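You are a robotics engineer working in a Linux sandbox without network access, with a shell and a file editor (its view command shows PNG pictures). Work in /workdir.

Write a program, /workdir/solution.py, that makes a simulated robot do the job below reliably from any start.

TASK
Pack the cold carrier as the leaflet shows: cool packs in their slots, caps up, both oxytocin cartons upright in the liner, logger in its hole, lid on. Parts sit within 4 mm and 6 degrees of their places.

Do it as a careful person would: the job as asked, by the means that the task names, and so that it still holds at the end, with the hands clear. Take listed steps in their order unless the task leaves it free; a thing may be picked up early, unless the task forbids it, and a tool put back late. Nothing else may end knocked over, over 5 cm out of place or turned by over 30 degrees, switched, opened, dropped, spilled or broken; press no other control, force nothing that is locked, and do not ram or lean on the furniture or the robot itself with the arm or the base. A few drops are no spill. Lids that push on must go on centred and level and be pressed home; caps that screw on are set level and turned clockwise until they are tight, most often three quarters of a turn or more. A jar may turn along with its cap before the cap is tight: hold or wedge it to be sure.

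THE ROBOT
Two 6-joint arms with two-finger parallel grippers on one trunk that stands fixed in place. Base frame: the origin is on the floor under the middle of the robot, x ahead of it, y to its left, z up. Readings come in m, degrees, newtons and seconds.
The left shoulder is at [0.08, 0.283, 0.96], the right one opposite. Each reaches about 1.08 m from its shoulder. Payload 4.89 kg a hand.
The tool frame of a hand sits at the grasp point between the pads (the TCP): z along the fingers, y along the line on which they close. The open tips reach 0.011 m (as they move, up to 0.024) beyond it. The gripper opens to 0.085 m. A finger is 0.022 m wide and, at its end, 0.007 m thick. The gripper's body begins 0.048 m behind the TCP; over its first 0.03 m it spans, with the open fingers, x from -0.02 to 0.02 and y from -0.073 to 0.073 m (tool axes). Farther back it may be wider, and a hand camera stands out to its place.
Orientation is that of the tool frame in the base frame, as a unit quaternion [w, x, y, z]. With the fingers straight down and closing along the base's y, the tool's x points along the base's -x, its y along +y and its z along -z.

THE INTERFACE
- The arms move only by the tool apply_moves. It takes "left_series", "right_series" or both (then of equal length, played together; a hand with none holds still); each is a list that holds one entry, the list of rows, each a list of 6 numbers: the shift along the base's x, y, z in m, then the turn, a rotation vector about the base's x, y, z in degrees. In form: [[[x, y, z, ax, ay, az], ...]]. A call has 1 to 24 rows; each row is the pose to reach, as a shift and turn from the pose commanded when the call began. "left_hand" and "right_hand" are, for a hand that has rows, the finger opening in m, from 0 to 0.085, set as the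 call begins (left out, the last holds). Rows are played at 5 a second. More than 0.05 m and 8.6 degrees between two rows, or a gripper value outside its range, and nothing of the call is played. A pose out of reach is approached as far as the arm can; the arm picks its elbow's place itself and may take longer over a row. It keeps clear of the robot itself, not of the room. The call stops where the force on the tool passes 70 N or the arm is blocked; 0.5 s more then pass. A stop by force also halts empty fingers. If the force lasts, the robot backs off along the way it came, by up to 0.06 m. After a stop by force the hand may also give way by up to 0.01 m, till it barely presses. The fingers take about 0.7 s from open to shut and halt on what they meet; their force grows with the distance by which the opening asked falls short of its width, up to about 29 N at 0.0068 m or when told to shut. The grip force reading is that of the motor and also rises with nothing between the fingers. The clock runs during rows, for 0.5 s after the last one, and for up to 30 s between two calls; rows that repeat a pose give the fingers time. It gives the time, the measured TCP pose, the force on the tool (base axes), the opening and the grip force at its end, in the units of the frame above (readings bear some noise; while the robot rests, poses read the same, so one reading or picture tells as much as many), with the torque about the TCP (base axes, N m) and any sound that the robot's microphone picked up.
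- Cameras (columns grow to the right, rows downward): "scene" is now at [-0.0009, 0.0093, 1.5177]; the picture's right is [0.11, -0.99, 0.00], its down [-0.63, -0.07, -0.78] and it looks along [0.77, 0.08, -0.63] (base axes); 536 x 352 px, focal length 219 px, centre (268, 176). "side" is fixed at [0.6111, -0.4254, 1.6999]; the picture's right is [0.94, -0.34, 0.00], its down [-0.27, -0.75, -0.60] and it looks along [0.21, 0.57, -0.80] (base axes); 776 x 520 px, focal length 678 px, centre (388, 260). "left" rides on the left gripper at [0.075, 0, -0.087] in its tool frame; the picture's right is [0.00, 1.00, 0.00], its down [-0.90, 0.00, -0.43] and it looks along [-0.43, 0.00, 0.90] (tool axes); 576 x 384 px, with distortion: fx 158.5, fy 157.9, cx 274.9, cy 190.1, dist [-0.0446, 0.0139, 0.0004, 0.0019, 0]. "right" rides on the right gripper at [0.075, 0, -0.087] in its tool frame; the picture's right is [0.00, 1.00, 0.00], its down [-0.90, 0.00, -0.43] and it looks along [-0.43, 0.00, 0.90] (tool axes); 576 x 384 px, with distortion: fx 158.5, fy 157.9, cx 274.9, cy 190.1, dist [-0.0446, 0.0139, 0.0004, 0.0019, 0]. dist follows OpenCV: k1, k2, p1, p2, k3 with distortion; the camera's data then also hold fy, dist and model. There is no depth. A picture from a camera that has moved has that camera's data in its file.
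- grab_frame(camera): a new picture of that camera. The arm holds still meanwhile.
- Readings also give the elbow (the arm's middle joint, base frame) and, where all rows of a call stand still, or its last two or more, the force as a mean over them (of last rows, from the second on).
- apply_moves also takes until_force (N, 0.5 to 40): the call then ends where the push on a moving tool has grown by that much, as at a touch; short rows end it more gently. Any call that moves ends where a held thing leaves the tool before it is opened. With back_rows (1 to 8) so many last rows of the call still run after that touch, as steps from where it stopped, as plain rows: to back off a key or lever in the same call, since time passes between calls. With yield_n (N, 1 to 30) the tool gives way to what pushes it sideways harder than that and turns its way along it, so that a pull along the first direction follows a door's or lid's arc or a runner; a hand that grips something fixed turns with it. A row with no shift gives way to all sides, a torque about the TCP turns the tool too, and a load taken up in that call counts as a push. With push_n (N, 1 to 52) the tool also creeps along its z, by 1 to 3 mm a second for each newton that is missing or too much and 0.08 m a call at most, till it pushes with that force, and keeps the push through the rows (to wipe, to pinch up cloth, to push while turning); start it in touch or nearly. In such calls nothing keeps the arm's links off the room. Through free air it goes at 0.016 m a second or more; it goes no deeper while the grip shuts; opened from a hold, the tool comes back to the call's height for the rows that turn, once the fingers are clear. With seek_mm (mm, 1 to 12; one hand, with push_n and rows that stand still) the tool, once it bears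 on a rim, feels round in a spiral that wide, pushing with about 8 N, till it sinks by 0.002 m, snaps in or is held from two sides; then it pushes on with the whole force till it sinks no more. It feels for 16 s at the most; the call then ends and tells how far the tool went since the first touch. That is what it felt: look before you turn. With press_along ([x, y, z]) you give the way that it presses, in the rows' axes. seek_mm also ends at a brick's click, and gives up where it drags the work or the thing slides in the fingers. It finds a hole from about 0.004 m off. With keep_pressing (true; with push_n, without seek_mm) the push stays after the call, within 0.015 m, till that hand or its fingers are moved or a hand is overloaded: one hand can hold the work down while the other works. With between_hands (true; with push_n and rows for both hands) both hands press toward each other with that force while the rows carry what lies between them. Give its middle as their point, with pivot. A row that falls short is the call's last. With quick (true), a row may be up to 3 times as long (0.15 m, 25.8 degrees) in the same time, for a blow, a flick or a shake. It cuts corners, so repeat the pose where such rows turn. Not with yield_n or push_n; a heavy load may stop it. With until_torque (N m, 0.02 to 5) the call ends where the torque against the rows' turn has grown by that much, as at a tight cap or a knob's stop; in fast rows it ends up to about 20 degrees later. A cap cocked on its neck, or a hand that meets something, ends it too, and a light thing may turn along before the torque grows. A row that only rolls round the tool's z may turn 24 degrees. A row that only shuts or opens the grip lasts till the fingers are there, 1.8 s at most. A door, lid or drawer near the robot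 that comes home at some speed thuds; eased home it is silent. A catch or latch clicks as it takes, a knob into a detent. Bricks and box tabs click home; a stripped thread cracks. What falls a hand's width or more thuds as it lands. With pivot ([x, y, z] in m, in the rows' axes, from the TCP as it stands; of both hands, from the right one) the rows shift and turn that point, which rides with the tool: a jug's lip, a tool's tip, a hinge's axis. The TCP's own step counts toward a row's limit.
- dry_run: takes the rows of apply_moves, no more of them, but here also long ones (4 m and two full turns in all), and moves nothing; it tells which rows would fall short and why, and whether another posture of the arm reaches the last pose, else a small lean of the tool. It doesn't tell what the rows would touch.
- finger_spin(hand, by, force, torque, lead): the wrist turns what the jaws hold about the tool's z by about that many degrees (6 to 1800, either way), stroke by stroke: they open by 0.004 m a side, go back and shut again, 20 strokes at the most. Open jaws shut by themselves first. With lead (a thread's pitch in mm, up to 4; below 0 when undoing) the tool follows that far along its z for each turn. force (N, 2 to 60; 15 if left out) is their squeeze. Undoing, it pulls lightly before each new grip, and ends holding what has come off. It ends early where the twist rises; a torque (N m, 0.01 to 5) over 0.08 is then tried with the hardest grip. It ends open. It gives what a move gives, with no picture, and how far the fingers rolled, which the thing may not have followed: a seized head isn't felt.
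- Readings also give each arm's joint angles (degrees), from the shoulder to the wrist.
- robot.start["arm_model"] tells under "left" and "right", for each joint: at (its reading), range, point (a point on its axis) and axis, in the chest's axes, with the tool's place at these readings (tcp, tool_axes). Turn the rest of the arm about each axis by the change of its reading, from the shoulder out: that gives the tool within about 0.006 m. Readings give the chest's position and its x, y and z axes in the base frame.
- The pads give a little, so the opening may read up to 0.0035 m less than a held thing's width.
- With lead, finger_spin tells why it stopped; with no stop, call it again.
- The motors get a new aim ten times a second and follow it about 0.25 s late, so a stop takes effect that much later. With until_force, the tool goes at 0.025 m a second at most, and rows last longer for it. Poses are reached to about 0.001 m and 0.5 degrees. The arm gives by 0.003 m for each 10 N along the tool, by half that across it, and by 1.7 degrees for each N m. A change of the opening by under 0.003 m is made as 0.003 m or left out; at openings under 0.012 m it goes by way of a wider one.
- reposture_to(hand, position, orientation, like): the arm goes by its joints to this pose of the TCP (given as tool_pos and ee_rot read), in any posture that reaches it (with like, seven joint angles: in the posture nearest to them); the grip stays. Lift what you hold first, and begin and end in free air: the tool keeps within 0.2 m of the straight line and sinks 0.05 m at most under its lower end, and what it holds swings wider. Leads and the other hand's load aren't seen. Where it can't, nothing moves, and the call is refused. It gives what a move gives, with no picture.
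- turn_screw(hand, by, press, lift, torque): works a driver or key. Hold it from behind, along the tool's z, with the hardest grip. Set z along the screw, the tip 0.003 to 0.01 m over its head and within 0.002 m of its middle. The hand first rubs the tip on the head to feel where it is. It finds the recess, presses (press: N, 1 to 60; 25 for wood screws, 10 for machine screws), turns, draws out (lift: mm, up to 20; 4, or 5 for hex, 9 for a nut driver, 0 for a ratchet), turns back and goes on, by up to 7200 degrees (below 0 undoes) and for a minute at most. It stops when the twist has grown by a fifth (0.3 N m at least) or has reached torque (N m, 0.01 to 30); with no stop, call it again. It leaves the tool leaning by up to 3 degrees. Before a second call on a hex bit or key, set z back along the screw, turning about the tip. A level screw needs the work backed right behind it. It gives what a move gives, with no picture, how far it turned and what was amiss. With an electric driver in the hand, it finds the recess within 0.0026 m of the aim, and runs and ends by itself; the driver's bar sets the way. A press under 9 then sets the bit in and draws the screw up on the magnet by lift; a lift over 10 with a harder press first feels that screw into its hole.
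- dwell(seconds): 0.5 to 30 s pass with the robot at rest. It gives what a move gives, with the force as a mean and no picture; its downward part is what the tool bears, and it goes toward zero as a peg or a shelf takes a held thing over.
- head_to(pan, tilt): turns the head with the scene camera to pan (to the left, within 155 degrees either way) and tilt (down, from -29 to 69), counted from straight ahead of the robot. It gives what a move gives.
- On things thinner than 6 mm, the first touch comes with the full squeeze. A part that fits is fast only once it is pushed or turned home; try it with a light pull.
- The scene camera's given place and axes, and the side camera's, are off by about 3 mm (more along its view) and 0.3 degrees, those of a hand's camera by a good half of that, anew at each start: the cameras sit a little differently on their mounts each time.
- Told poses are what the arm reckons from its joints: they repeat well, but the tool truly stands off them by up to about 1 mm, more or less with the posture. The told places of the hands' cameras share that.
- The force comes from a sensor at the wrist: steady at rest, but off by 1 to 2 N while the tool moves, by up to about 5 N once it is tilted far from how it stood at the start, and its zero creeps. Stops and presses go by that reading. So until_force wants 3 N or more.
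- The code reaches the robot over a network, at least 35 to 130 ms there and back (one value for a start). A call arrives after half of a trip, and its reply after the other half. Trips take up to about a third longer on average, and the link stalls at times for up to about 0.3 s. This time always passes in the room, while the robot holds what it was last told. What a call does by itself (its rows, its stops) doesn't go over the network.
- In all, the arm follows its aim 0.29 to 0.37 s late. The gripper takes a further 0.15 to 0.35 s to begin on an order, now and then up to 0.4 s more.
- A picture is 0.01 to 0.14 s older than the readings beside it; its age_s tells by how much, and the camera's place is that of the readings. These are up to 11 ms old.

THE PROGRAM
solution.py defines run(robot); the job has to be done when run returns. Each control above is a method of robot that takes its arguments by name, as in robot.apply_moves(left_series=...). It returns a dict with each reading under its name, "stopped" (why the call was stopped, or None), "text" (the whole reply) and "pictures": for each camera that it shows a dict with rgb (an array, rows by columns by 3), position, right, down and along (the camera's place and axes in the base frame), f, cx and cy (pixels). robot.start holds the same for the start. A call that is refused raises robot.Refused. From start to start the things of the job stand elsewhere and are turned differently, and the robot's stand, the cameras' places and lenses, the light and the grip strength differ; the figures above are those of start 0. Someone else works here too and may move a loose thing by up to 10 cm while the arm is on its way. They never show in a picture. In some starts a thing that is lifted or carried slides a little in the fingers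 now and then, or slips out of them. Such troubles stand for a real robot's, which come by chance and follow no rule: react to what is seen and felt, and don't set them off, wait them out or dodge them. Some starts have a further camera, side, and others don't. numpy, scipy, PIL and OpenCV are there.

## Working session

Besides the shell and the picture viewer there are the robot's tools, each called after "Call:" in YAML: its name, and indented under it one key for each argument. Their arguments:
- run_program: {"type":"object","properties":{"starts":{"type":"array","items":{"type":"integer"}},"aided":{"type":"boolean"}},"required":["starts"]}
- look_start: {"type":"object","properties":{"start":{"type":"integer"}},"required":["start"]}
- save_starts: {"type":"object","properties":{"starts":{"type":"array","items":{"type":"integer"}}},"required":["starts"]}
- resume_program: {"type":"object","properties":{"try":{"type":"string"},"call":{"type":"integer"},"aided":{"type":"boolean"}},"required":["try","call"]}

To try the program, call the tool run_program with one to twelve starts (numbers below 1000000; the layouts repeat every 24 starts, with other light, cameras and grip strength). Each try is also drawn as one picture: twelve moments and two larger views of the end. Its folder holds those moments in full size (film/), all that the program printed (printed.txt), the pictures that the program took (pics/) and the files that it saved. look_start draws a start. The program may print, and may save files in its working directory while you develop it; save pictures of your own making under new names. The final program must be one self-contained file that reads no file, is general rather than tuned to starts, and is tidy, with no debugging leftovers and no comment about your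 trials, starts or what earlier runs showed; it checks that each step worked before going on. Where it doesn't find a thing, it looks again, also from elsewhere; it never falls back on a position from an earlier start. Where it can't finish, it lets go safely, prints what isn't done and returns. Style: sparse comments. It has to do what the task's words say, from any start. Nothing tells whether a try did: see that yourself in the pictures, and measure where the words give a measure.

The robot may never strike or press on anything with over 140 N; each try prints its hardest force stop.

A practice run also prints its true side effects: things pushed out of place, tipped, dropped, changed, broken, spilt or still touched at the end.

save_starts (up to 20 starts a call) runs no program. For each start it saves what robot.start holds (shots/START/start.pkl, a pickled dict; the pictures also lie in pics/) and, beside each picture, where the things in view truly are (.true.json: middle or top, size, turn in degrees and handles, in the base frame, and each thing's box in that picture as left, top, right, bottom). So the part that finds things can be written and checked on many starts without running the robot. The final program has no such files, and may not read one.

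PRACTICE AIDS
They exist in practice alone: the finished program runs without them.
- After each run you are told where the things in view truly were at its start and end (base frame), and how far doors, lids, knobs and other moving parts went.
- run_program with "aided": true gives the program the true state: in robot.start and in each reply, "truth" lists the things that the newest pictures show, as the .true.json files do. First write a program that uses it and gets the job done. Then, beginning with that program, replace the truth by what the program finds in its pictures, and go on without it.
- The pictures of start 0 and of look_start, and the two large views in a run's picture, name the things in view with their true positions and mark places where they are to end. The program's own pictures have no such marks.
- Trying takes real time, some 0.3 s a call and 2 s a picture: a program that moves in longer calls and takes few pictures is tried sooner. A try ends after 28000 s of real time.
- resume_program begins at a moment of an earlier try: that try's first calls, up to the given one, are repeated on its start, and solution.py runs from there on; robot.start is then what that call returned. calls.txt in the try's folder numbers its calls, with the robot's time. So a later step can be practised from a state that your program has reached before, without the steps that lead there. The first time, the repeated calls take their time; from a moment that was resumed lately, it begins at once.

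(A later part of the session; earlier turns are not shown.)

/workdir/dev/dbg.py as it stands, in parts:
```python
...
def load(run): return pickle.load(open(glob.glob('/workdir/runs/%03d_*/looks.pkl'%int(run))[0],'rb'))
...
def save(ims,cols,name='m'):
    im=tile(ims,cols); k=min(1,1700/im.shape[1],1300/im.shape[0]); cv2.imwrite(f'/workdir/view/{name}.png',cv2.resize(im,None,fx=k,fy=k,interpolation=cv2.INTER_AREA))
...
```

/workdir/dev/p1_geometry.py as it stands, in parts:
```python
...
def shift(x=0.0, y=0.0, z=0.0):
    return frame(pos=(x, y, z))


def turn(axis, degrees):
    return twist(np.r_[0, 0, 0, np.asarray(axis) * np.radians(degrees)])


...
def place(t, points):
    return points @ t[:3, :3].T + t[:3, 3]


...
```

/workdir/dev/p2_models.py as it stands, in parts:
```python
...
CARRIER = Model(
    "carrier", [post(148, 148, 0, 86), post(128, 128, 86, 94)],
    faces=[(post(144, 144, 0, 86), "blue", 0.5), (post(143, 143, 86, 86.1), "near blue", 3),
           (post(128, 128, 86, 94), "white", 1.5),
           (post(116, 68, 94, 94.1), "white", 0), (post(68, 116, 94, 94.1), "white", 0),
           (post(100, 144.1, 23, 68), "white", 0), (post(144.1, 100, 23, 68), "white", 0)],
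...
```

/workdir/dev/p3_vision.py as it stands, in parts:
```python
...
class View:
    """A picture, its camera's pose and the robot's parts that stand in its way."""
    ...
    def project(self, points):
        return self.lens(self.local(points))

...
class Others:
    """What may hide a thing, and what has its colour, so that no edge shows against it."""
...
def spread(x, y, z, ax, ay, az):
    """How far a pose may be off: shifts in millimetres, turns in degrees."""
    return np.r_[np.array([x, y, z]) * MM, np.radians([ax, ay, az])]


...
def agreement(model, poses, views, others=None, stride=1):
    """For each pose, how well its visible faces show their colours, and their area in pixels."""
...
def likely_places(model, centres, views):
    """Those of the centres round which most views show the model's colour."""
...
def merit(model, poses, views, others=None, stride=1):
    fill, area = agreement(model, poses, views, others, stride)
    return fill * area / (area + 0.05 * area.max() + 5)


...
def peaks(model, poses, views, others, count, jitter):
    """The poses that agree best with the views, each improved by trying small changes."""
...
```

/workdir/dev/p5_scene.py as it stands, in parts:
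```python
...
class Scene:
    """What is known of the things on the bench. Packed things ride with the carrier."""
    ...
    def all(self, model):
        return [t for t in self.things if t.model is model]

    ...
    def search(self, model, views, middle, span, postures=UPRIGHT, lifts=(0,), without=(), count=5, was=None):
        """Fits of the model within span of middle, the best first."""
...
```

Call:
run_program:
  starts: [58,59,61]
  aided: true

```text
start 58: the program ran to its end; ended at 528 s after 247 calls; force stops 0; side effects: none; picture: runs/023_start58/film.png
truly, at the start (base frame, m): cold carrier middle [0.759, 0.08, 0.897], turned -87.0 degrees; cool pack middle [0.716, 0.22, 0.907], turned -79.0 degrees; cool pack middle [0.767, 0.23, 0.907], turned -79.0 degrees; cool pack middle [0.818, 0.24, 0.907], turned -79.0 degrees; cool pack middle [0.869, 0.25, 0.907], turned -79.0 degrees; liner cup middle [0.697, -0.076, 0.893], turned -100.0 degrees; purple oxytocin carton middle [0.742, -0.173, 0.9], turned 18.0 degrees; purple oxytocin carton middle [0.782, -0.099, 0.9], turned -73.0 degrees; temperature logger middle [0.929, 0.071, 0.896], turned -107.0 degrees; carrier lid middle [0.922, -0.116, 0.886], turned -88.0 degrees
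truly, at the end (base frame, m): cold carrier middle [0.759, 0.08, 0.897], turned -87.0 degrees; cool pack middle [0.712, 0.079, 0.917], turned -88.0 degrees; cool pack middle [0.761, 0.034, 0.917], turned -177.0 degrees; cool pack middle [0.757, 0.127, 0.917], turned -177.0 degrees; cool pack middle [0.805, 0.084, 0.917], turned -88.0 degrees; liner cup middle [0.759, 0.08, 0.907], turned -87.0 degrees; purple oxytocin carton middle [0.744, 0.08, 0.918], turned -87.0 degrees; purple oxytocin carton middle [0.773, 0.082, 0.918], turned -87.0 degrees; temperature logger middle [0.712, 0.03, 0.926], turned -29.0 degrees; carrier lid middle [0.759, 0.08, 0.972], turned -87.0 degrees

start 59: the program ran to its end; ended at 400 s after 196 calls; force stops 0; side effects: none; picture: runs/023_start59/film.png
truly, at the start (base frame, m): cold carrier middle [0.753, 0.065, 0.897], turned -84.0 degrees; cool pack middle [0.712, 0.205, 0.907], turned -82.0 degrees; cool pack middle [0.763, 0.212, 0.907], turned -82.0 degrees; cool pack middle [0.815, 0.22, 0.907], turned -82.0 degrees; cool pack middle [0.866, 0.227, 0.907], turned -82.0 degrees; liner cup middle [0.701, -0.074, 0.893], turned -110.0 degrees; purple oxytocin carton middle [0.698, -0.17, 0.9], turned 1.0 degrees; purple oxytocin carton middle [0.787, -0.098, 0.9], turned -73.0 degrees; temperature logger middle [0.984, 0.169, 0.896], turned -110.0 degrees; carrier lid middle [0.927, -0.105, 0.886], turned -89.0 degrees; cool pack stand middle [0.789, 0.216, 0.862], turned -82.0 degrees
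truly, at the end (base frame, m): cold carrier middle [0.753, 0.065, 0.897], turned -84.0 degrees; cool pack middle [0.706, 0.059, 0.917], turned -84.0 degrees; cool pack middle [0.749, 0.112, 0.917], turned -175.0 degrees; cool pack middle [0.759, 0.019, 0.917], turned -175.0 degrees; cool pack middle [0.8, 0.071, 0.917], turned -85.0 degrees; liner cup middle [0.753, 0.066, 0.907], turned -174.0 degrees; purple oxytocin carton middle [0.738, 0.064, 0.918], turned -84.0 degrees; purple oxytocin carton middle [0.767, 0.067, 0.918], turned -84.0 degrees; temperature logger middle [0.71, 0.012, 0.926], turned -44.0 degrees; carrier lid middle [0.753, 0.064, 0.972], turned -84.0 degrees

start 61: the program ran to its end; ended at 435 s after 217 calls; force stops 0; side effects: none; picture: runs/023_start61/film.png
truly, at the start (base frame, m): cold carrier middle [0.771, 0.048, 0.897], turned -89.0 degrees; cool pack middle [0.722, 0.229, 0.907], turned -82.0 degrees; cool pack middle [0.774, 0.236, 0.907], turned -82.0 degrees; cool pack middle [0.825, 0.244, 0.907], turned -82.0 degrees; cool pack middle [0.877, 0.251, 0.907], turned -82.0 degrees; liner cup middle [0.711, -0.095, 0.893], turned -101.0 degrees; purple oxytocin carton middle [0.835, -0.189, 0.9], turned 6.0 degrees; purple oxytocin carton middle [0.786, -0.095, 0.9], turned -101.0 degrees; temperature logger middle [0.953, 0.093, 0.896], turned -56.0 degrees; carrier lid middle [0.934, -0.031, 0.886], turned -90.0 degrees; cool pack stand middle [0.8, 0.24, 0.862], turned -82.0 degrees
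truly, at the end (base frame, m): cold carrier middle [0.772, 0.048, 0.897], turned -88.0 degrees; cool pack middle [0.725, 0.047, 0.917], turned -88.0 degrees; cool pack middle [0.77, 0.095, 0.917], turned -178.0 degrees; cool pack middle [0.819, 0.05, 0.917], turned -89.0 degrees; cool pack middle [0.774, 0.001, 0.917], turned -179.0 degrees; liner cup middle [0.771, 0.048, 0.907], turned -89.0 degrees; purple oxytocin carton middle [0.786, 0.048, 0.918], turned -89.0 degrees; purple oxytocin carton middle [0.757, 0.048, 0.918], turned -88.0 degrees; temperature logger middle [0.725, -0.001, 0.926], turned -87.0 degrees; carrier lid middle [0.772, 0.048, 0.972], turned -88.0 degrees
Trying again: the cool pack has left the fingers
```

```bash
cd /workdir && cp final_022.py solution.py && cut -c1-200 runs/023_start58/trace.txt | grep -v "  measure .* n [0-9]* err" | head -90
```

```text
   22 #12 calib left [-0.2  0.8 -3.6] [-0.04, -0.0, 0.08] None
   22 #12 calib left [ 5.3 -0.5  4.3] [-0.4, 0.0, 0.2] None
   22 #12 calib left [ 4.2 -0.7 -0.5] [0.01, 0.31, 0.05] None
   52 #24 calib left [-3.5  2.5  0.8] [0.99, 0.55, 0.6] None
   52 #24 calib left [-3.1  1.8  1.1] [-0.82, 0.62, 0.35] None
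   52 #24 calib left [-1.3  4.7  4.2] [0.09, 0.34, 0.16] None
   83 #37 calib left [ 5.9 -0.4  1.2] [-0.53, 0.44, 0.06] None
   83 #37 calib left [ 2.9  4.6 -0.4] [-0.23, 0.19, -0.13] None
   83 #37 calib left [ 3.7 -1.5 -3.5] [-0.02, -0.06, -0.07] None
  113 #49 calib left [0.9 0.7 0.6] [0.62, -0.01, -0.09] None
  113 #49 calib left [-1.7  3.6 -0.9] [-0.67, 0.63, 0.18] None
  113 #49 calib left [-0.4  4.9  3.9] [0.11, 0.16, 0.27] None
  145 #63 calib left [-0.   1.9 -0.1] [0.2, -0.1, 0.14] ('0.8494', 'err [-0.1  0.5 -0.6] yaw -0.3 tilt 0.1/0')
  175 #75 calib right [0.7 1.1 0.3] [-0.12, 0.19, -0.3] ('0.8493', 'err [-0.7 -0.  -0.7] yaw 0.1 tilt 0.1/0')
  195 #84 collect lid True 3.9s ['err [-0.9 -0.4 -0.8] yaw -0.2 tilt 0.1/0'] ['0.91/0.89', '0.90/0.89', '0.90/0.88', '0.90/0.88']
  195 #84 collect logger True 1.4s ['err [-0.8 -0.4 -0.7] yaw -0.0 tilt 0.0/0'] ['0.81/0.92', '0.79/0.93', '0.77/0.94', '0.74/0.94']
  195 #84 collect carton True 3.5s ['err [ 0.7  0.  -1. ] yaw 0.1 tilt 0.1/0', 'err [-2.   0.3 -1.1] yaw -2.5 tilt 0.0/0'] ['0.87/0.92', '0.88/0.87', '0.88/0.86', '0.86/0.85', '0.86/0.82']
  195 #84 collect liner True 1.0s ['err [-0.5  0.2 -0.9] yaw 0.5 tilt 0.1/0'] ['0.93/0.84', '0.90/0.86', '0.93/0.83', '0.93/0.82']
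  195 #84 collect cool pack False 4.4s ['err [ 1.  -0.1 -1.2] yaw -0.8 tilt 0.0/0', 'err [ 1.   0.1 -0.6] yaw -0.0 tilt 0.0/0', 'err [ 0.9 -0.6 -0.3] yaw -0.3 tilt 0.0/0'] ['0.92/0.82', '0.92/0.82', '
  195 #84 collect lid True 0.0s ['err [-0.9 -0.4 -0.8] yaw -0.2 tilt 0.1/0'] []
  195 #84 collect logger True 0.0s ['err [-0.8 -0.4 -0.7] yaw -0.0 tilt 0.0/0'] []
  195 #84 collect carton True 0.0s ['err [ 0.7  0.  -1. ] yaw 0.1 tilt 0.1/0', 'err [-2.   0.3 -1.1] yaw -2.5 tilt 0.0/0'] []
  195 #84 collect liner True 0.0s ['err [-0.5  0.2 -0.9] yaw 0.5 tilt 0.1/0'] []
  195 #84 collect cool pack True 2.9s ['err [ 1.  -0.1 -1.2] yaw -0.8 tilt 0.0/0', 'err [ 1.   0.1 -0.6] yaw -0.0 tilt 0.0/0', 'err [ 0.9 -0.6 -0.3] yaw -0.3 tilt 0.0/0', 'err [ 0.2  1.  -2. ] yaw -0.
  224 #91 fetched cool pack ('left', '12s', 'cost 0.8 w 64.0/82 tilt -0', array([ 0.,  0., 94.]))
  226 #93   held  fill 0.94 sup 1.00 n 67 sur 2 ev 76/77 loose [ 0.7 -0.1  0.4] [-0.2  0.5  0.3] took [ 0.7 -0.2  0.2] 2 err [-0.  -0.1 -1.2] yaw 0.1 tilt 0.5/0
  228 #95   held  fill 0.94 sup 1.00 n 66 sur 3 ev 72/75 loose [-0.   0.  -0.9] [-0.  -0.3  0. ] took [-0.2 -0.  -0.4] 2 err [-0.2  0.2 -1.1] yaw -0.5 tilt 0.4/1
  237 #98 release cool pack [  0.5 -46.3  19.8]
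  241 #101 seated cool pack True 0.2s [  0.5 -46.7  13.8] fill 0.99 sup 1.00 n 34 err [ 0.5  0.5 -1.7] yaw -0.4 tilt 0.3/0
  253 #108 fetched cool pack ('left', '6s', 'cost 0.9 w 64.0/82 tilt -0', array([ 0.,  0., 94.]))
  256 #110   held  fill 0.92 sup 1.00 n 65 sur 3 ev 75/75 loose [-0.2 -1.  -0.1] [ 0.2 -0.3  0.4] took [-0.2 -1.   0.1] 2 err [-0.7  0.5 -1.7] yaw -0.9 tilt 0.5/1
  259 #112   held  fill 0.91 sup 1.00 n 65 sur 2 ev 74/74 loose [-0.   0.1  0. ] [ 0.   0.1 -0.3] took [-0.   0.1  0. ] 2 err [-0.1 -0.5 -1.6] yaw -0.6 tilt 0.3/0
  268 #115 release cool pack [46.7 -0.1 19.7]
  271 #118 seated cool pack True 0.3s [47.7 -0.4 14. ] fill 0.91 sup 0.94 n 32 err [-0.6 -0.7 -1.3] yaw 0.4 tilt 0.2/0
  286 #125 fetched cool pack ('left', '7s', 'cost 0.9 w 64.0/82 tilt -0', array([ 0.,  0., 94.]))
  290 #127   held  fill 0.93 sup 0.97 n 59 sur 3 ev 66/65 loose [ 0.5 -0.8 -0.5] [0.1 0.1 0.4] took [ 0.3 -0.8 -0.1] 2 err [-0.7 -0.1 -1.5] yaw -0.7 tilt 0.2/0
  292 #129   held  fill 0.95 sup 0.91 n 52 sur 2 ev 60/59 loose [ 0.  -0.1  0. ] [ 0.1  0.1 -0.6] took [-0.1 -0.1  0.1] 2 err [-1.2 -0.1 -1.7] yaw -0.3 tilt 0.3/0
  301 #132 release cool pack [-47.4   0.5  19.3]
  305 #135 seated cool pack True 0.1s [-46.7   0.1  13.8] fill 0.95 sup 1.00 n 32 err [-1.2  0.1 -1.4] yaw 0.6 tilt 0.2/0
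  320 #143 fetched cool pack ('left', '8s', 'cost 1.1 w 64.0/82 tilt 5', array([ 0. ,  0.7, 93.9]))
  322 #145   held  fill 0.95 sup 1.00 n 71 sur 2 ev 81/81 loose [ 0.3 -0.2  0.3] [-0.2  0.2 -0.2] took [ 0.3 -0.2  0.2] 2 err [ 0.4 -0.2 -1.9] yaw -0.3 tilt 0.5/0
  325 #147   held  fill 0.94 sup 1.00 n 71 sur 1 ev 83/82 loose [ 0.  -0.   0.2] [0.  0.1 0.2] took [ 0.1 -0.   0. ] 2 err [ 1.   0.1 -1.2] yaw -0.5 tilt 0.1/0
  334 #150 release cool pack [-0.9 47.1 20.5]
  337 #153 seated cool pack True 0.2s [-0.4 46.8 13.5] fill 0.97 sup 1.00 n 34 err [ 0.8 -0.2 -1.3] yaw -0.4 tilt 0.1/0
  356 #160 fetched liner ('left', '15s', 'cost 6.8 w 66.0/84 tilt 5', array([18.1,  0. , 93.3]))
  358 #162   held  fill 0.97 sup 1.00 n 120 sur 3 ev 110/111 loose [ 1.4 -0.7 -0.3] [0.3 0.8 0.1] took [ 1.3 -0.6 -0.3] 2 err [ 0.2  1.1 -1. ] yaw -0.3 tilt 1.0/1
  361 #164   held  fill 0.97 sup 1.00 n 118 sur 2 ev 107/107 loose [-0.4  0.1  0.2] [-0.1 -0.4  0.1] took [-0.4  0.1  0.2] 2 err [ 0.2  0.4 -1.4] yaw -0.4 tilt 0.5/1
  368 #166 release liner [ 0.6 -0.7 42.9]
  371 #169 seated liner True 0.2s [ 0.5 -0.6 15.6] fill 0.99 sup 1.00 n 74 err [-0.2  0.6  0.4] yaw -0.6 tilt 0.4/0
  391 #177 fetched carton ('right', '10s', 'cost 3.2 w 55.5/75 tilt 10', array([-0. , -1.7, 99.7]))
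  395 #179   held  fill 0.97 sup 1.00 n 64 sur 2 ev 122/125 loose [-0.1  0.   1. ] [ 0.1  0.6 -0.2] took [0.1 0.2 0.3] 2 err [ 0.4  0.7 -0.9] yaw 0.1 tilt 0.2/0
  397 #181   held  fill 0.95 sup 1.00 n 64 sur 2 ev 122/124 loose [-0.1 -0.1  0.7] [-0.   0.2  0. ] took [-0.  -0.1  0.1] 2 err [-0.4  0.2 -0.6] yaw 0.7 tilt 0.2/0
  406 #184 release carton [ -0.1 -14.9  33.3]
  409 #187 seated carton True 0.1s [ -0.  -15.5  18.2] fill 0.92 sup 0.97 n 30 err [-0.8 -0.4 -0.4] yaw 0.7 tilt 0.5/0
  423 #194 fetched carton ('right', '9s', 'cost 3.3 w 55.5/75 tilt 15', array([-0. , -2.5, 99.3]))
  426 #196   held  fill 0.95 sup 0.98 n 64 sur 2 ev 122/123 loose [-1.   0.4  1.3] [-0.1  0.3 -0.1] took [-0.8  0.3  0.5] 2 err [-0.6  0.3 -0.9] yaw -0.7 tilt 0.3/0
  428 #198   held  fill 0.95 sup 0.98 n 65 sur 3 ev 122/123 loose [-0.2  0.4  0.6] [-0.2  0.3 -0.2] took [0.  0.3 0. ] 2 err [-0.2  0.5 -0.8] yaw -0.0 tilt 0.4/0
  436 #201 release carton [ 0.3 14.4 38.9]
  440 #204 seated carton True 0.1s [-0.6 14.5 17.9] fill 0.93 sup 1.00 n 26 err [ 0.  -0.2 -0.5] yaw -0.3 tilt 0.5/0
  461 #212 fetched logger ('left', '11s', 'cost 3.4 w 18.0/36 tilt 30', array([-6.1,  3.5, 85.8]))
  464 #214   held  fill 0.92 sup 1.00 n 36 sur 1 ev 32/33 loose [ 0.4  0.3 -0.5] [-0.3  0.2  0.2] took [ 0.2  0.2 -0.3] 2 err [ 2.1  1.4 -0. ] yaw 0.1 tilt 0.4/1
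  467 #216   held  fill 0.93 sup 1.00 n 36 sur 1 ev 30/31 loose [ 0.   0.1 -0.3] [-0.1 -0.2  0. ] took [-0.1  0.1  0. ] 2 err [ 2.2  1.8 -0.9] yaw -0.3 tilt 0.2/0
  473 #218 release logger [ 47.7 -48.7  51.5]
  476 #221 seated logger True 0.1s [ 48.  -48.8  34.6] fill 0.88 sup 0.72 n 21 err [ 1.2  1.8 -0.7] yaw -0.2 tilt 0.1/0
  495 #229 fetched lid ('right', '9s', 'cost 0.9 w 70.0/85 tilt 20', array([ 0. ,  1.8, 65. ]))
  498 #231   held  fill 0.88 sup 0.95 n 243 sur 2 ev 253/253 loose [-0.3  0.4  0.2] [ 0.1  0.  -0.2] took [-0.3  0.4  0.2] 2 err [-1.2  0.5 -0.1] yaw -0.3 tilt 0.4/0
  502 #234   held  fill 0.87 sup 0.89 n 167 sur 2 ev 183/183 loose [ 0.1 -0.1  0.1] [0.1 0.1 0.1] took [ 0.  -0.1  0.1] 2 err [-1.1  0.3  0.2] yaw -0.3 tilt 0.5/1
  502 #234   measure carrier d 0.20 fill 0.75 sup 0.42 n 34 BAD err [-1.   0.7 -0.7] yaw -0.1 tilt 0.0/0
  506 #236 release lid [-0.   0.1 86.5]
  510 #239   measure carrier d 0.22 fill 0.54 sup 0.29 n 19 BAD err [-1.   0.6 -0.7] yaw -0.1 tilt 0.0/0
  510 #239 seated lid True 0.4s [ 0.2 -0.6 86.3] fill 0.94 sup 0.79 n 164 err [-1.1  0.5  0.1] yaw 0.1 tilt 0.1/0
  520 #242    STOP left stopped in row 11 (left hand): the force on the tool changed by as much as was asked; the commanded pose now lies on the row's line, as far along as t F [-0.1, -0.1, 1.1] w 0.0
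  525 #245 pressed
  525 #246   measure carrier d 0.25 fill 0.67 sup 0.00 n 0 BAD err [-0.2  0.6 -0.7] yaw -0.0 tilt 0.0/0
  525 #246 seated lid True 0.3s [-0.3  0.5 85.2] fill 0.98 sup 1.00 n 185 err [ 0.3  0.7 -1. ] yaw -0.3 tilt 0.6/0
  528 #247 end
```

```bash
cd /workdir && cat > dev/stat.py <<'E'
import glob,pickle,sys,numpy as np
rows=[]
for d in sorted(glob.glob('runs/02[13]_*')+glob.glob('runs/01[2-6]_*')) if len(sys.argv)<2 else sorted(sum([glob.glob('runs/%s_*'%a) for a in sys.argv[1:]],[])):
    try: L=pickle.load(open(d+'/looks.pkl','rb'))
    except Exception as e: continue
    best=None
    for l in L:
        tr=l['truth']; c=[t for t in tr if t['name']=='cold carrier']; k=[t for t in tr if 'carton' in t['name']]
        if c and len(k)==2 and all(abs(t['centre'][2]-0.918)<0.002 and np.linalg.norm(np.array(t['centre'][:2])-c[0]['centre'][:2])<0.025 for t in k): best=(c[0],k,[t for t in tr if 'liner' in t['name']])
    if best:
        c,k,li=best; a=np.radians(c['yaw']); R=np.array([[np.cos(a),np.sin(a)],[-np.sin(a),np.cos(a)]])
        q=sorted([R@(np.array(t['centre'][:2])-c['centre'][:2])*1e3 for t in k],key=lambda p:p[0])
        lq=R@(np.array(li[0]['centre'][:2])-c['centre'][:2])*1e3 if li else None
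        if abs(q[0][0]-q[1][0])<10: q=sorted(q,key=lambda p:p[1]); e=[q[0]-(0,-15),q[1]-(0,15)]
        else: e=[q[0]-(-15,0),q[1]-(15,0)]
        print(d[5:],np.round(e[0],1),np.round(e[1],1),'%.1f'%max(map(np.linalg.norm,e)),None if lq is None else np.round(lq,1))
E
python dev/stat.py; ls runs | cut -c1-3 | uniq -c
```

```text
012_start0 [ 0.9 -2.2] [ 1.5 -3.1] 3.4 [ 0.9 -1.1]
012_start1 [ 0.3 -1.1] [ 1.4 -2.1] 2.5 [0. 0.]
012_start2 [-0.6 -1.5] [-0.5 -2.4] 2.4 [-0.3 -1. ]
012_start3 [ 2.4 -1.8] [ 0.2 -1.8] 3.0 [ 0.1 -1. ]
013_start10 [ 0.1 -2. ] [-0.3 -1. ] 2.0 [-1.1 -0.9]
013_start11 [ 1.3 -1.2] [ 0.5 -1. ] 1.8 [ 0.9 -1.1]
013_start4 [ 1.2 -0.1] [ 1.7 -1.1] 2.0 [-0.1 -1. ]
013_start5 [-0.3 -0.9] [ 1.  -1.2] 1.6 [0. 0.]
013_start8 [ 0.2 -1. ] [ 0.7 -1. ] 1.3 [-0.1 -1. ]
013_start9 [1. 0.] [ 1.  -0.9] 1.4 [1.  0.1]
014_start12 [-0. -1.] [ 0. -2.] 2.0 [-1. -1.]
014_start13 [-0.3 -1. ] [ 0.2 -1. ] 1.0 [0. 0.]
014_start14 [ 0.1 -0.3] [ 0.7 -0.9] 1.1 [0. 0.]
014_start15 [-0.5  0. ] [ 1.5 -1. ] 1.8 [0. 0.]
014_start16 [-0.2 -0. ] [-0.8 -0. ] 0.8 [-0.1  1. ]
014_start17 [ 2. -1.] [1. 0.] 2.2 [0. 0.]
014_start18 [0.8 0. ] [-0.7 -1. ] 1.3 [0. 0.]
014_start5 [-0.1 -0.1] [ 1.1 -0. ] 1.1 [0. 0.]
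014_start6 [-0.1 -0.1] [-0.  -0.9] 0.9 [1.1 0.9]
014_start7 [1.9 1.5] [ 1.4 -0. ] 2.5 [ 1.  -0.2]
014_start9 [ 0.1 -1. ] [ 0. -1.] 1.0 [0. 0.]
015_start0 [ 1.4 -0.2] [0.6 0. ] 1.4 [0. 0.]
015_start12 [-0.  1.] [1. 0.] 1.0 [0. 0.]
015_start14 [0.3 0.7] [ 0.7 -0.9] 1.1 [0. 0.]
015_start16 [-1.3  0.9] [-0.7 -1. ] 1.6 [0. 0.]
015_start18 [-0.2 -1. ] [ 2.3 -0.9] 2.4 [ 1.1 -0.9]
015_start19 [-0.3 -1.1] [0.3 1.1] 1.2 [1.  0.1]
015_start20 [0.2 0.4] [0.  0.5] 0.5 [-1.   0.3]
015_start21 [-0.8  0. ] [-0.3 -1. ] 1.0 [0. 0.]
015_start23 [-0.5  2. ] [-0.5 -0. ] 2.0 [ 0. -1.]
015_start3 [-0.2  1.8] [-0.1  0.1] 1.9 [1.  0.1]
015_start4 [ 1.2 -1.1] [-0.3 -1. ] 1.6 [0. 0.]
016_start26 [-0.3 -0.5] [1.3 0.2] 1.3 [0. 0.]
021_start38 [-0.7  0.9] [0.1 1.3] 1.3 [-1.   0.2]
021_start39 [-0.5  0. ] [-0.5 -1. ] 1.1 [-1.  0.]
021_start40 [0.7 1. ] [0.2 0. ] 1.3 [0. 0.]
021_start41 [ 1. -0.] [ 0. -1.] 1.0 [0. 0.]
021_start42 [0.8 0. ] [-0.7 -1. ] 1.3 [ 0.1 -1. ]
021_start43 [-1.3 -1.2] [-0.4 -2. ] 2.0 [ 0.1 -1. ]
021_start44 [1.5 1.1] [-0.9  0.8] 1.9 [0. 0.]
021_start45 [ 0.2 -0. ] [ 1.7 -1.1] 2.0 [0. 0.]
021_start46 [-0.8 -0.5] [-1.9 -1.1] 2.2 [-1.  -0.2]
021_start47 [-0.5  1. ] [-1.5 -1. ] 1.8 [-0.  1.]
021_start48 [ 1.4 -0.2] [ 0.5 -1. ] 1.4 [-0.1 -1. ]
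021_start49 [0.5 0.9] [0.7 1. ] 1.2 [0. 0.]
023_start58 [-0.8  0. ] [-1.3 -0.9] 1.6 [0. 0.]
023_start59 [-0.6 -0. ] [-0.5 -0.9] 1.0 [-1.   0.1]
023_start61 [-0.5  0. ] [ 0.5 -1. ] 1.1 [-0. -1.]
      1 003
      1 004
      1 005
      1 006
      1 007
      1 008
      1 009
      1 010
      1 011
      4 012
      8 013
     12 014
     12 015
      6 016
      4 017
      4 018
      5 019
      6 020
     12 021
     12 022
      3 023
```

```bash
cd /workdir && ls runs/023_start58/pics/*scene.png && cat dev/tcal.py | head -40; cat dev/dbg.py; python - <<'E'
from PIL import Image
import glob
fs=sorted(glob.glob('/workdir/runs/023_start58/pics/*scene.png'))[1:]
im=Image.new('RGB',(536*2*1,352*2*len(fs)))
for i,f in enumerate(fs):
    a=Image.open(f); print(a.size); im.paste(a.resize((a.size[0]*2,a.size[1]*2),Image.LANCZOS),(0,704*i))
im.save('/workdir/view/m.png')
E
```

```text
runs/023_start58/pics/000_scene.png
runs/023_start58/pics/003_scene.png
runs/023_start58/pics/035_scene.png
runs/023_start58/pics/067_scene.png
exec(open('/workdir/dev/dbg.py').read())
RIGHT=sys.argv.pop(1)=='r'
rng=np.random.default_rng(1)
for pat in sys.argv[1:]:
  for f in sorted(glob.glob('/workdir/runs/%s*/looks.pkl'%pat)):
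    L=pickle.load(open(f,'rb'))
    ls=[l for l in L[:5] if l['hand']=='left' and not l['things']] if not RIGHT else [l for l in L if l['hand']=='right'][:5]
    views=[mkview(l,np.eye(4)) for l in ls]
    t=[t for t in ls[-1]['truth'] if NAMES.get(t['name']) is CARRIER][0]; tp=tpose(t); out=[]
    for k in range(2):
      sc=Scene(0.85); target=place(tp,0.08*Z)+rng.normal(size=3)*0.015
      if k==0: target=place(ls[2]['tool'],0.2*unit(Z-0.2*X)+CAMERA)
      h=Hand.__new__(Hand); t0=time.time(); res='FAIL'
      for v in views: v.pose=v.told
      for n,fit in enumerate(sc.search(CARRIER, views, target, 0.09, lifts=np.arange(-0.03, 0.031, 0.015), without=[], count=6)[:2]):
        guess = frame(pos=fit.pose[:3, 3]) @ turn(Z, heading(fit.pose[:3, 0]))
        p=h.calibrate(views,guess,10)
        if p is not None: res='%d %.1fmm %.1fdeg %.1fs'%(n,gap(p,tp)[0]*1e3,gap(p,tp)[1],time.time()-t0); break
      out.append(res)
    if any(o[0]!='0' or float(o.split()[2][:-3])>2 for o in out): print(f.split('/')[-2],out,flush=True)
import sys,pickle,glob,json,time
sys.path.insert(0,'/workdir/dev')
for f in ['p1_geometry','p2_models','p3_vision','p4_hand','p5_scene','p6_job']: exec(open(f'/workdir/dev/{f}.py').read())
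from vt import tile
np.set_printoptions(precision=2,suppress=True,linewidth=200)
MODELS={m.name:m for m in (CARRIER,PACK,LINER,CARTON,LOGGER,LID)}
NAMES={'cold carrier':CARRIER,'cool pack':PACK,'liner cup':LINER,'purple oxytocin carton':CARTON,'temperature logger':LOGGER,'carrier lid':LID}
def load(run): return pickle.load(open(glob.glob('/workdir/runs/%03d_*/looks.pkl'%int(run))[0],'rb'))
def mkview(l,mount=None):
    v=View(l['pic']); v.told=l['told'].copy(); v.pose=v.told@(l['mount'] if mount is None else mount)
    v.blind=blind_mask(v,l['tool'],l['width']) if 'blind_mask' in globals() else v.cover(moved(l['tool'],jaws(l['width'])+HAND_BODY[:1]),2); return v
def mkscene(l):
    sc=Scene(l['bench'])
    for n,p,s,st,lost in l['things']:
        t=Thing(MODELS[n],p); t.seat,t.stand,t.lost=s,st,lost; sc.things.append(t)
    return sc
def tpose(t): return shift(t['centre'][0],t['centre'][1],t['foot_top_z'][0])@turn(Z,t['yaw'])
def draw(v,items,S=3,crop=True,label=''):
    im=cv2.resize((np.clip(v.img*200,0,255)).astype(np.uint8)[...,::-1],None,fx=S,fy=S,interpolation=cv2.INTER_CUBIC)
    cs,_=cv2.findContours(cv2.resize(v.blind.astype(np.uint8),None,fx=S,fy=S,interpolation=0),cv2.RETR_LIST,cv2.CHAIN_APPROX_SIMPLE); cv2.drawContours(im,cs,-1,(0,255,255),1)
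    al=[]
    for model,pose,others in items:
        m=Match(v,model,pose,others,2); al.append(v.project(place(pose,model.shell)))
        for o in model.outlines:
            p,n=v.outline(place(pose,o[0]),2.5)
            for u in v.project(p): cv2.circle(im,tuple(np.round((u+.5)*S-.5).astype(int)),0,(0,0,255),-1)
        for u,e in zip(v.project(place(pose,m.points)),m.error(pose)): cv2.circle(im,tuple(np.round((u+.5)*S-.5).astype(int)),1,(0,255,0) if abs(e)<1 else (0,165,255),-1)
    if crop and al:
        a=np.vstack(al)*S; lo=np.clip(a.min(0)-25,0,None).astype(int); hi=np.clip(a.max(0)+25,0,None).astype(int); im=im[lo[1]:hi[1],lo[0]:hi[0]].copy()
    cv2.putText(im,label,(3,14),0,.5,(255,0,255),1); return im
def save(ims,cols,name='m'):
    im=tile(ims,cols); k=min(1,1700/im.shape[1],1300/im.shape[0]); cv2.imwrite(f'/workdir/view/{name}.png',cv2.resize(im,None,fx=k,fy=k,interpolation=cv2.INTER_AREA))
def loadall(*pats):
    return {f.split('/')[-2]:pickle.load(open(f,'rb')) for p in pats for f in sorted(glob.glob('/workdir/runs/%s*/looks.pkl'%p))}
def truth_of(l,model,pose):
    c=place(pose,model.middle); ts=[t for t in l['truth'] if NAMES.get(t['name']) is model]
    if not ts: return None
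    t=min(ts,key=lambda t:np.linalg.norm(np.array(t['centre'])-c))
    return t if np.linalg.norm(np.array(t['centre'])-c)<0.012 else None
(536, 352)
(536, 352)
(536, 352)
```

View /workdir/view/m.png

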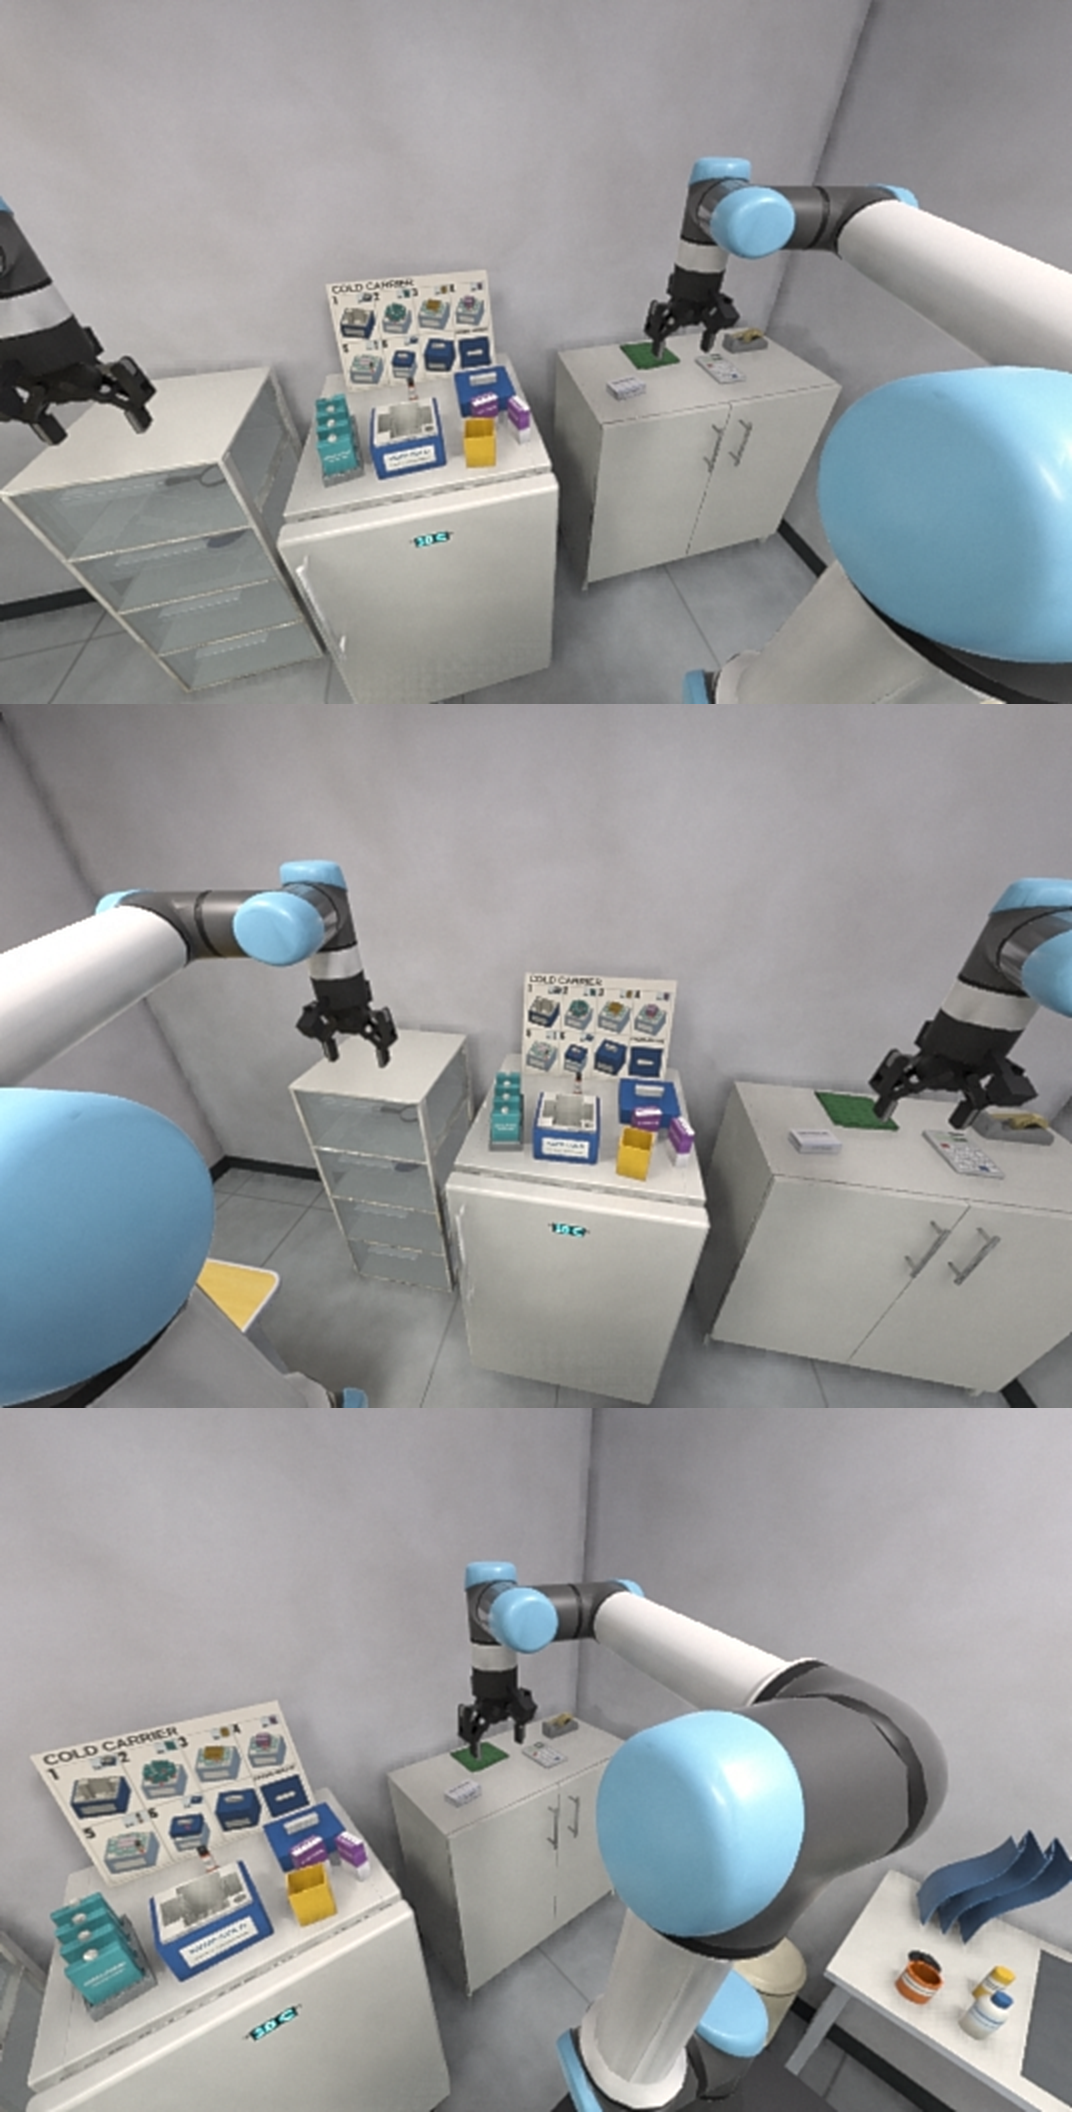

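```bash
cd /workdir && cat > dev/tsight.py <<'E'
exec(open('/workdir/dev/dbg.py').read())
from PIL import Image
def pic(f):
    d=json.load(open(f[:-4]+'.json')); d['rgb']=np.array(Image.open(f).convert('RGB')); return d
lay={}
for s in range(24):
    for f in glob.glob('/workdir/shots/%d/pics/*.true.json'%s):
        j=json.load(open(f)); j=j if isinstance(j,list) else j.get('things',j)
        for t in j:
            if t['name']=='cold carrier': lay[s]=np.array(t['centre'])
for pat in sys.argv[1:]:
  for f in sorted(glob.glob('/workdir/runs/%s/pics/*_scene.png'%pat)):
    if f.endswith('000_scene.png'): continue
    s=int(f.split('start')[1].split('/')[0]); v=View(pic(f)); t0=time.time()
    fits=Scene(0.85).search(CARRIER,[v],(0.7,0),0.45)[:2]
    print(f[14:],'%.1fs'%(time.time()-t0),[(np.round((place(x.pose,CARRIER.middle)-lay[s%24])[:2]*1e3).tolist(),'%.2f/%.2f'%(x.fill,x.support)) for x in fits],flush=True)
E
python dev/tsight.py '023_start58' '022_*' '021_*'
```

```text
023_start58/pics/003_scene.png 0.5s [([259.0, -196.0], '0.80/0.44'), ([178.0, -187.0], '0.67/0.38')]
023_start58/pics/035_scene.png 0.5s [([255.0, -193.0], '0.81/0.39'), ([175.0, -191.0], '0.73/0.31')]
023_start58/pics/067_scene.png 0.6s [([12.0, -4.0], '0.92/0.99'), ([176.0, -201.0], '0.70/0.44')]
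022_start50/pics/003_scene.png 0.6s [([-5.0, 4.0], '0.94/1.00'), ([-5.0, 4.0], '0.94/1.00')]
022_start51/pics/003_scene.png 0.6s [([-2.0, -1.0], '0.92/0.90'), ([-2.0, -1.0], '0.92/0.90')]
022_start52/pics/003_scene.png 0.5s [([10.0, -1.0], '0.96/1.00'), ([10.0, -1.0], '0.96/1.00')]
022_start53/pics/003_scene.png 0.5s [([11.0, 4.0], '0.92/0.87'), ([200.0, -135.0], '0.68/0.35')]
022_start54/pics/003_scene.png 0.7s [([5.0, 3.0], '0.92/0.93'), ([5.0, 3.0], '0.92/0.89')]
022_start55/pics/003_scene.png 0.7s [([5.0, -2.0], '0.89/0.74'), ([179.0, -129.0], '0.60/0.36')]
022_start56/pics/003_scene.png 0.5s [([-1.0, 2.0], '0.94/1.00'), ([-1.0, 2.0], '0.94/1.00')]
022_start57/pics/003_scene.png 0.5s [([9.0, 4.0], '0.94/0.96'), ([9.0, 4.0], '0.94/0.96')]
022_start58/pics/003_scene.png 0.5s [([259.0, -196.0], '0.80/0.42'), ([178.0, -187.0], '0.74/0.38')]
022_start58/pics/035_scene.png 0.8s [([255.0, -193.0], '0.81/0.39'), ([175.0, -185.0], '0.70/0.34')]
022_start58/pics/067_scene.png 0.6s [([12.0, -4.0], '0.93/1.00'), ([12.0, -4.0], '0.93/1.00')]
022_start59/pics/003_scene.png 0.5s [([-2.0, 4.0], '0.93/0.98'), ([-2.0, 4.0], '0.93/0.98')]
022_start60/pics/003_scene.png 0.6s [([8.0, 2.0], '0.93/0.95'), ([193.0, -147.0], '0.69/0.36')]
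022_start61/pics/003_scene.png 0.8s [([5.0, 7.0], '0.86/0.76'), ([251.0, -68.0], '0.82/0.45')]
021_start38/pics/003_scene.png 0.6s [([2.0, 3.0], '0.94/0.92'), ([263.0, -124.0], '0.73/0.48')]
021_start39/pics/003_scene.png 0.5s [([6.0, 1.0], '0.91/0.98'), ([291.0, -126.0], '0.76/0.38')]
021_start40/pics/003_scene.png 0.5s [([9.0, 3.0], '0.92/0.94'), ([9.0, 3.0], '0.92/0.94')]
021_start41/pics/003_scene.png 0.5s [([-6.0, 2.0], '0.93/1.00'), ([-6.0, 2.0], '0.93/1.00')]
021_start42/pics/003_scene.png 0.6s [([5.0, 3.0], '0.90/0.93'), ([264.0, -61.0], '0.78/0.38')]
021_start43/pics/003_scene.png 0.5s [([1.0, 3.0], '0.87/0.80'), ([268.0, -111.0], '0.74/0.25')]
021_start44/pics/003_scene.png 0.5s [([4.0, -1.0], '0.85/0.85'), ([4.0, -1.0], '0.85/0.85')]
021_start45/pics/003_scene.png 0.5s [([8.0, -3.0], '0.87/0.82'), ([8.0, -3.0], '0.87/0.82')]
021_start46/pics/003_scene.png 0.5s [([9.0, 8.0], '0.85/0.90'), ([197.0, -140.0], '0.72/0.38')]
021_start47/pics/003_scene.png 0.5s [([-1.0, -0.0], '0.85/0.84'), ([193.0, -191.0], '0.73/0.40')]
021_start48/pics/003_scene.png 0.6s [([6.0, 1.0], '0.94/0.91'), ([6.0, 1.0], '0.94/0.91')]
021_start49/pics/003_scene.png 0.7s [([10.0, 2.0], '0.95/1.00'), ([-65.0, -7.0], '0.60/0.41')]
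```

```bash
cd /workdir && cat > /tmp/a.py <<'E'
import sys; sys.argv=['x']
exec(open('/workdir/dev/tsight.py').read())
v=View(pic('/workdir/runs/023_start58/pics/003_scene.png'))
sc=Scene(0.85); model=CARRIER
line=np.arange(-.45,.456,.012); grid=np.stack(np.meshgrid(line,line,[0]),-1).reshape(-1,3)+[.7,0,.85+.086]
c=likely_places(model,grid,[v]); tr=lay[58%24]
print(len(c), np.linalg.norm(c[:,:2]-tr[:2],axis=1).min())
poses=np.array([turn(Z,y)@shift(z=-.086) for y in np.arange(0,90,10)])[None].repeat(len(c),0); poses[:,:,:3,3]+=c[:,None]; poses=poses.reshape(-1,4,4)
m=merit(model,poses,[v],stride=2); o=np.argsort(-m)
d=np.linalg.norm(poses[o,:2,3]-tr[:2],axis=1)
print([(i,round(m[o[i]],2),round(d[i]*1e3)) for i in range(len(o)) if d[i]<0.02][:5], m[o[:10]], d[:10])
pk=peaks(model,poses,[v],Others(),5,spread(4,4,0,0,0,5))
for p in pk: print((p[:2,3]-tr[:2])*1e3, agreement(model,[p],[v]).ravel())
p=shift(tr[0],tr[1],.85)@turn(Z,-87); print(agreement(model,[p],[v]).ravel())
im=np.hstack([np.clip(v.img*200,0,255).astype(np.uint8)[...,::-1],cv2.cvtColor((v.maps['blue']*255).astype(np.uint8),cv2.COLOR_GRAY2BGR)])
for u in v.project(c): cv2.circle(im,(int(u[0])+536,int(u[1])),0,(0,0,255))
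cv2.imwrite('/workdir/view/m.png',cv2.resize(im,None,fx=1.6,fy=1.6))
E
python /tmp/a.py
```

```text
1500 0.005385164807133926
[(128, np.float64(0.64), 12), (132, np.float64(0.64), 19), (141, np.float64(0.64), 7), (207, np.float64(0.62), 12), (259, np.float64(0.61), 7)] [0.8  0.79 0.75 0.75 0.74 0.73 0.73 0.73 0.72 0.72] [0.26 0.27 0.25 0.28 0.28 0.26 0.27 0.32 0.31 0.26]
[ 198.08 -183.8 ] [  0.83 486.87]
[ 256.79 -193.05] [  0.82 440.34]
[ 202.62 -189.6 ] [  0.8  498.42]
[ 188.83 -218.26] [  0.8  466.64]
[ 196.96 -173.58] [  0.78 517.11]
[  0.68 718.34]
```

View /workdir/view/m.png

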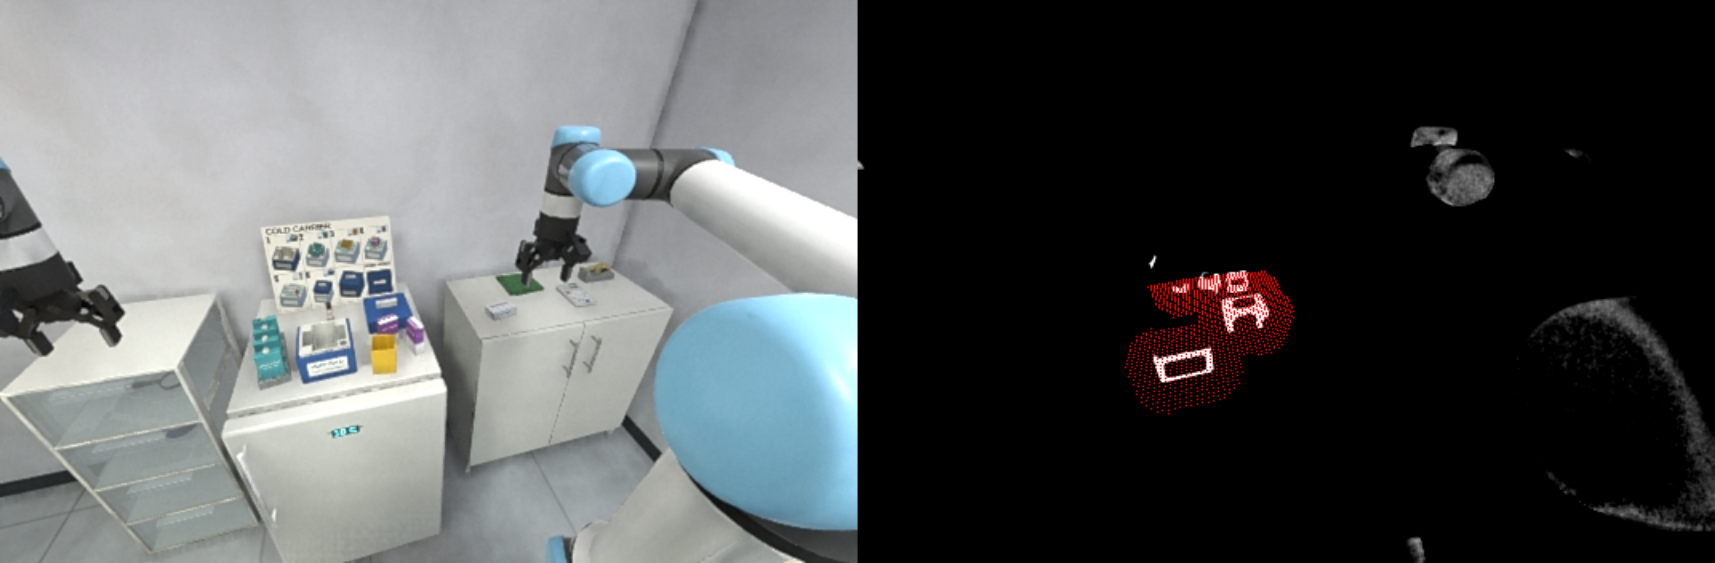

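Call:
save_starts:
  starts: [1000,1001,1002,1003,1004,1005,1006,1007,1008,1009,1010,1011,1012,1013,1014,1015,1016,1017,1018,1019]

```text
shots/1000: start.pkl, pics/000_scene.true.json, pics/000_right.true.json, pics/000_left.true.json, pics/000_side.true.json
shots/1001: start.pkl, pics/000_scene.true.json, pics/000_right.true.json, pics/000_left.true.json, pics/000_side.true.json
shots/1002: start.pkl, pics/000_scene.true.json, pics/000_right.true.json, pics/000_left.true.json, pics/000_side.true.json
shots/1003: start.pkl, pics/000_scene.true.json, pics/000_right.true.json, pics/000_left.true.json, pics/000_side.true.json
shots/1004: start.pkl, pics/000_scene.true.json, pics/000_right.true.json, pics/000_left.true.json, pics/000_side.true.json
shots/1005: start.pkl, pics/000_scene.true.json, pics/000_right.true.json, pics/000_left.true.json, pics/000_side.true.json
shots/1006: start.pkl, pics/000_scene.true.json, pics/000_right.true.json, pics/000_left.true.json, pics/000_side.true.json
shots/1007: start.pkl, pics/000_scene.true.json, pics/000_right.true.json, pics/000_left.true.json, pics/000_side.true.json
shots/1008: start.pkl, pics/000_scene.true.json, pics/000_right.true.json, pics/000_left.true.json, pics/000_side.true.json
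shots/1009: start.pkl, pics/000_scene.true.json, pics/000_right.true.json, pics/000_left.true.json, pics/000_side.true.json
shots/1010: start.pkl, pics/000_scene.true.json, pics/000_right.true.json, pics/000_left.true.json, pics/000_side.true.json
shots/1011: start.pkl, pics/000_scene.true.json, pics/000_right.true.json, pics/000_left.true.json, pics/000_side.true.json
shots/1012: start.pkl, pics/000_scene.true.json, pics/000_right.true.json, pics/000_left.true.json, pics/000_side.true.json
shots/1013: start.pkl, pics/000_scene.true.json, pics/000_right.true.json, pics/000_left.true.json, pics/000_side.true.json
shots/1014: start.pkl, pics/000_scene.true.json, pics/000_right.true.json, pics/000_left.true.json, pics/000_side.true.json
shots/1015: start.pkl, pics/000_scene.true.json, pics/000_right.true.json, pics/000_left.true.json, pics/000_side.true.json
shots/1016: start.pkl, pics/000_scene.true.json, pics/000_right.true.json, pics/000_left.true.json, pics/000_side.true.json
shots/1017: start.pkl, pics/000_scene.true.json, pics/000_right.true.json, pics/000_left.true.json, pics/000_side.true.json
shots/1018: start.pkl, pics/000_scene.true.json, pics/000_right.true.json, pics/000_left.true.json, pics/000_side.true.json
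shots/1019: start.pkl, pics/000_scene.true.json, pics/000_right.true.json, pics/000_left.true.json, pics/000_side.true.json
```

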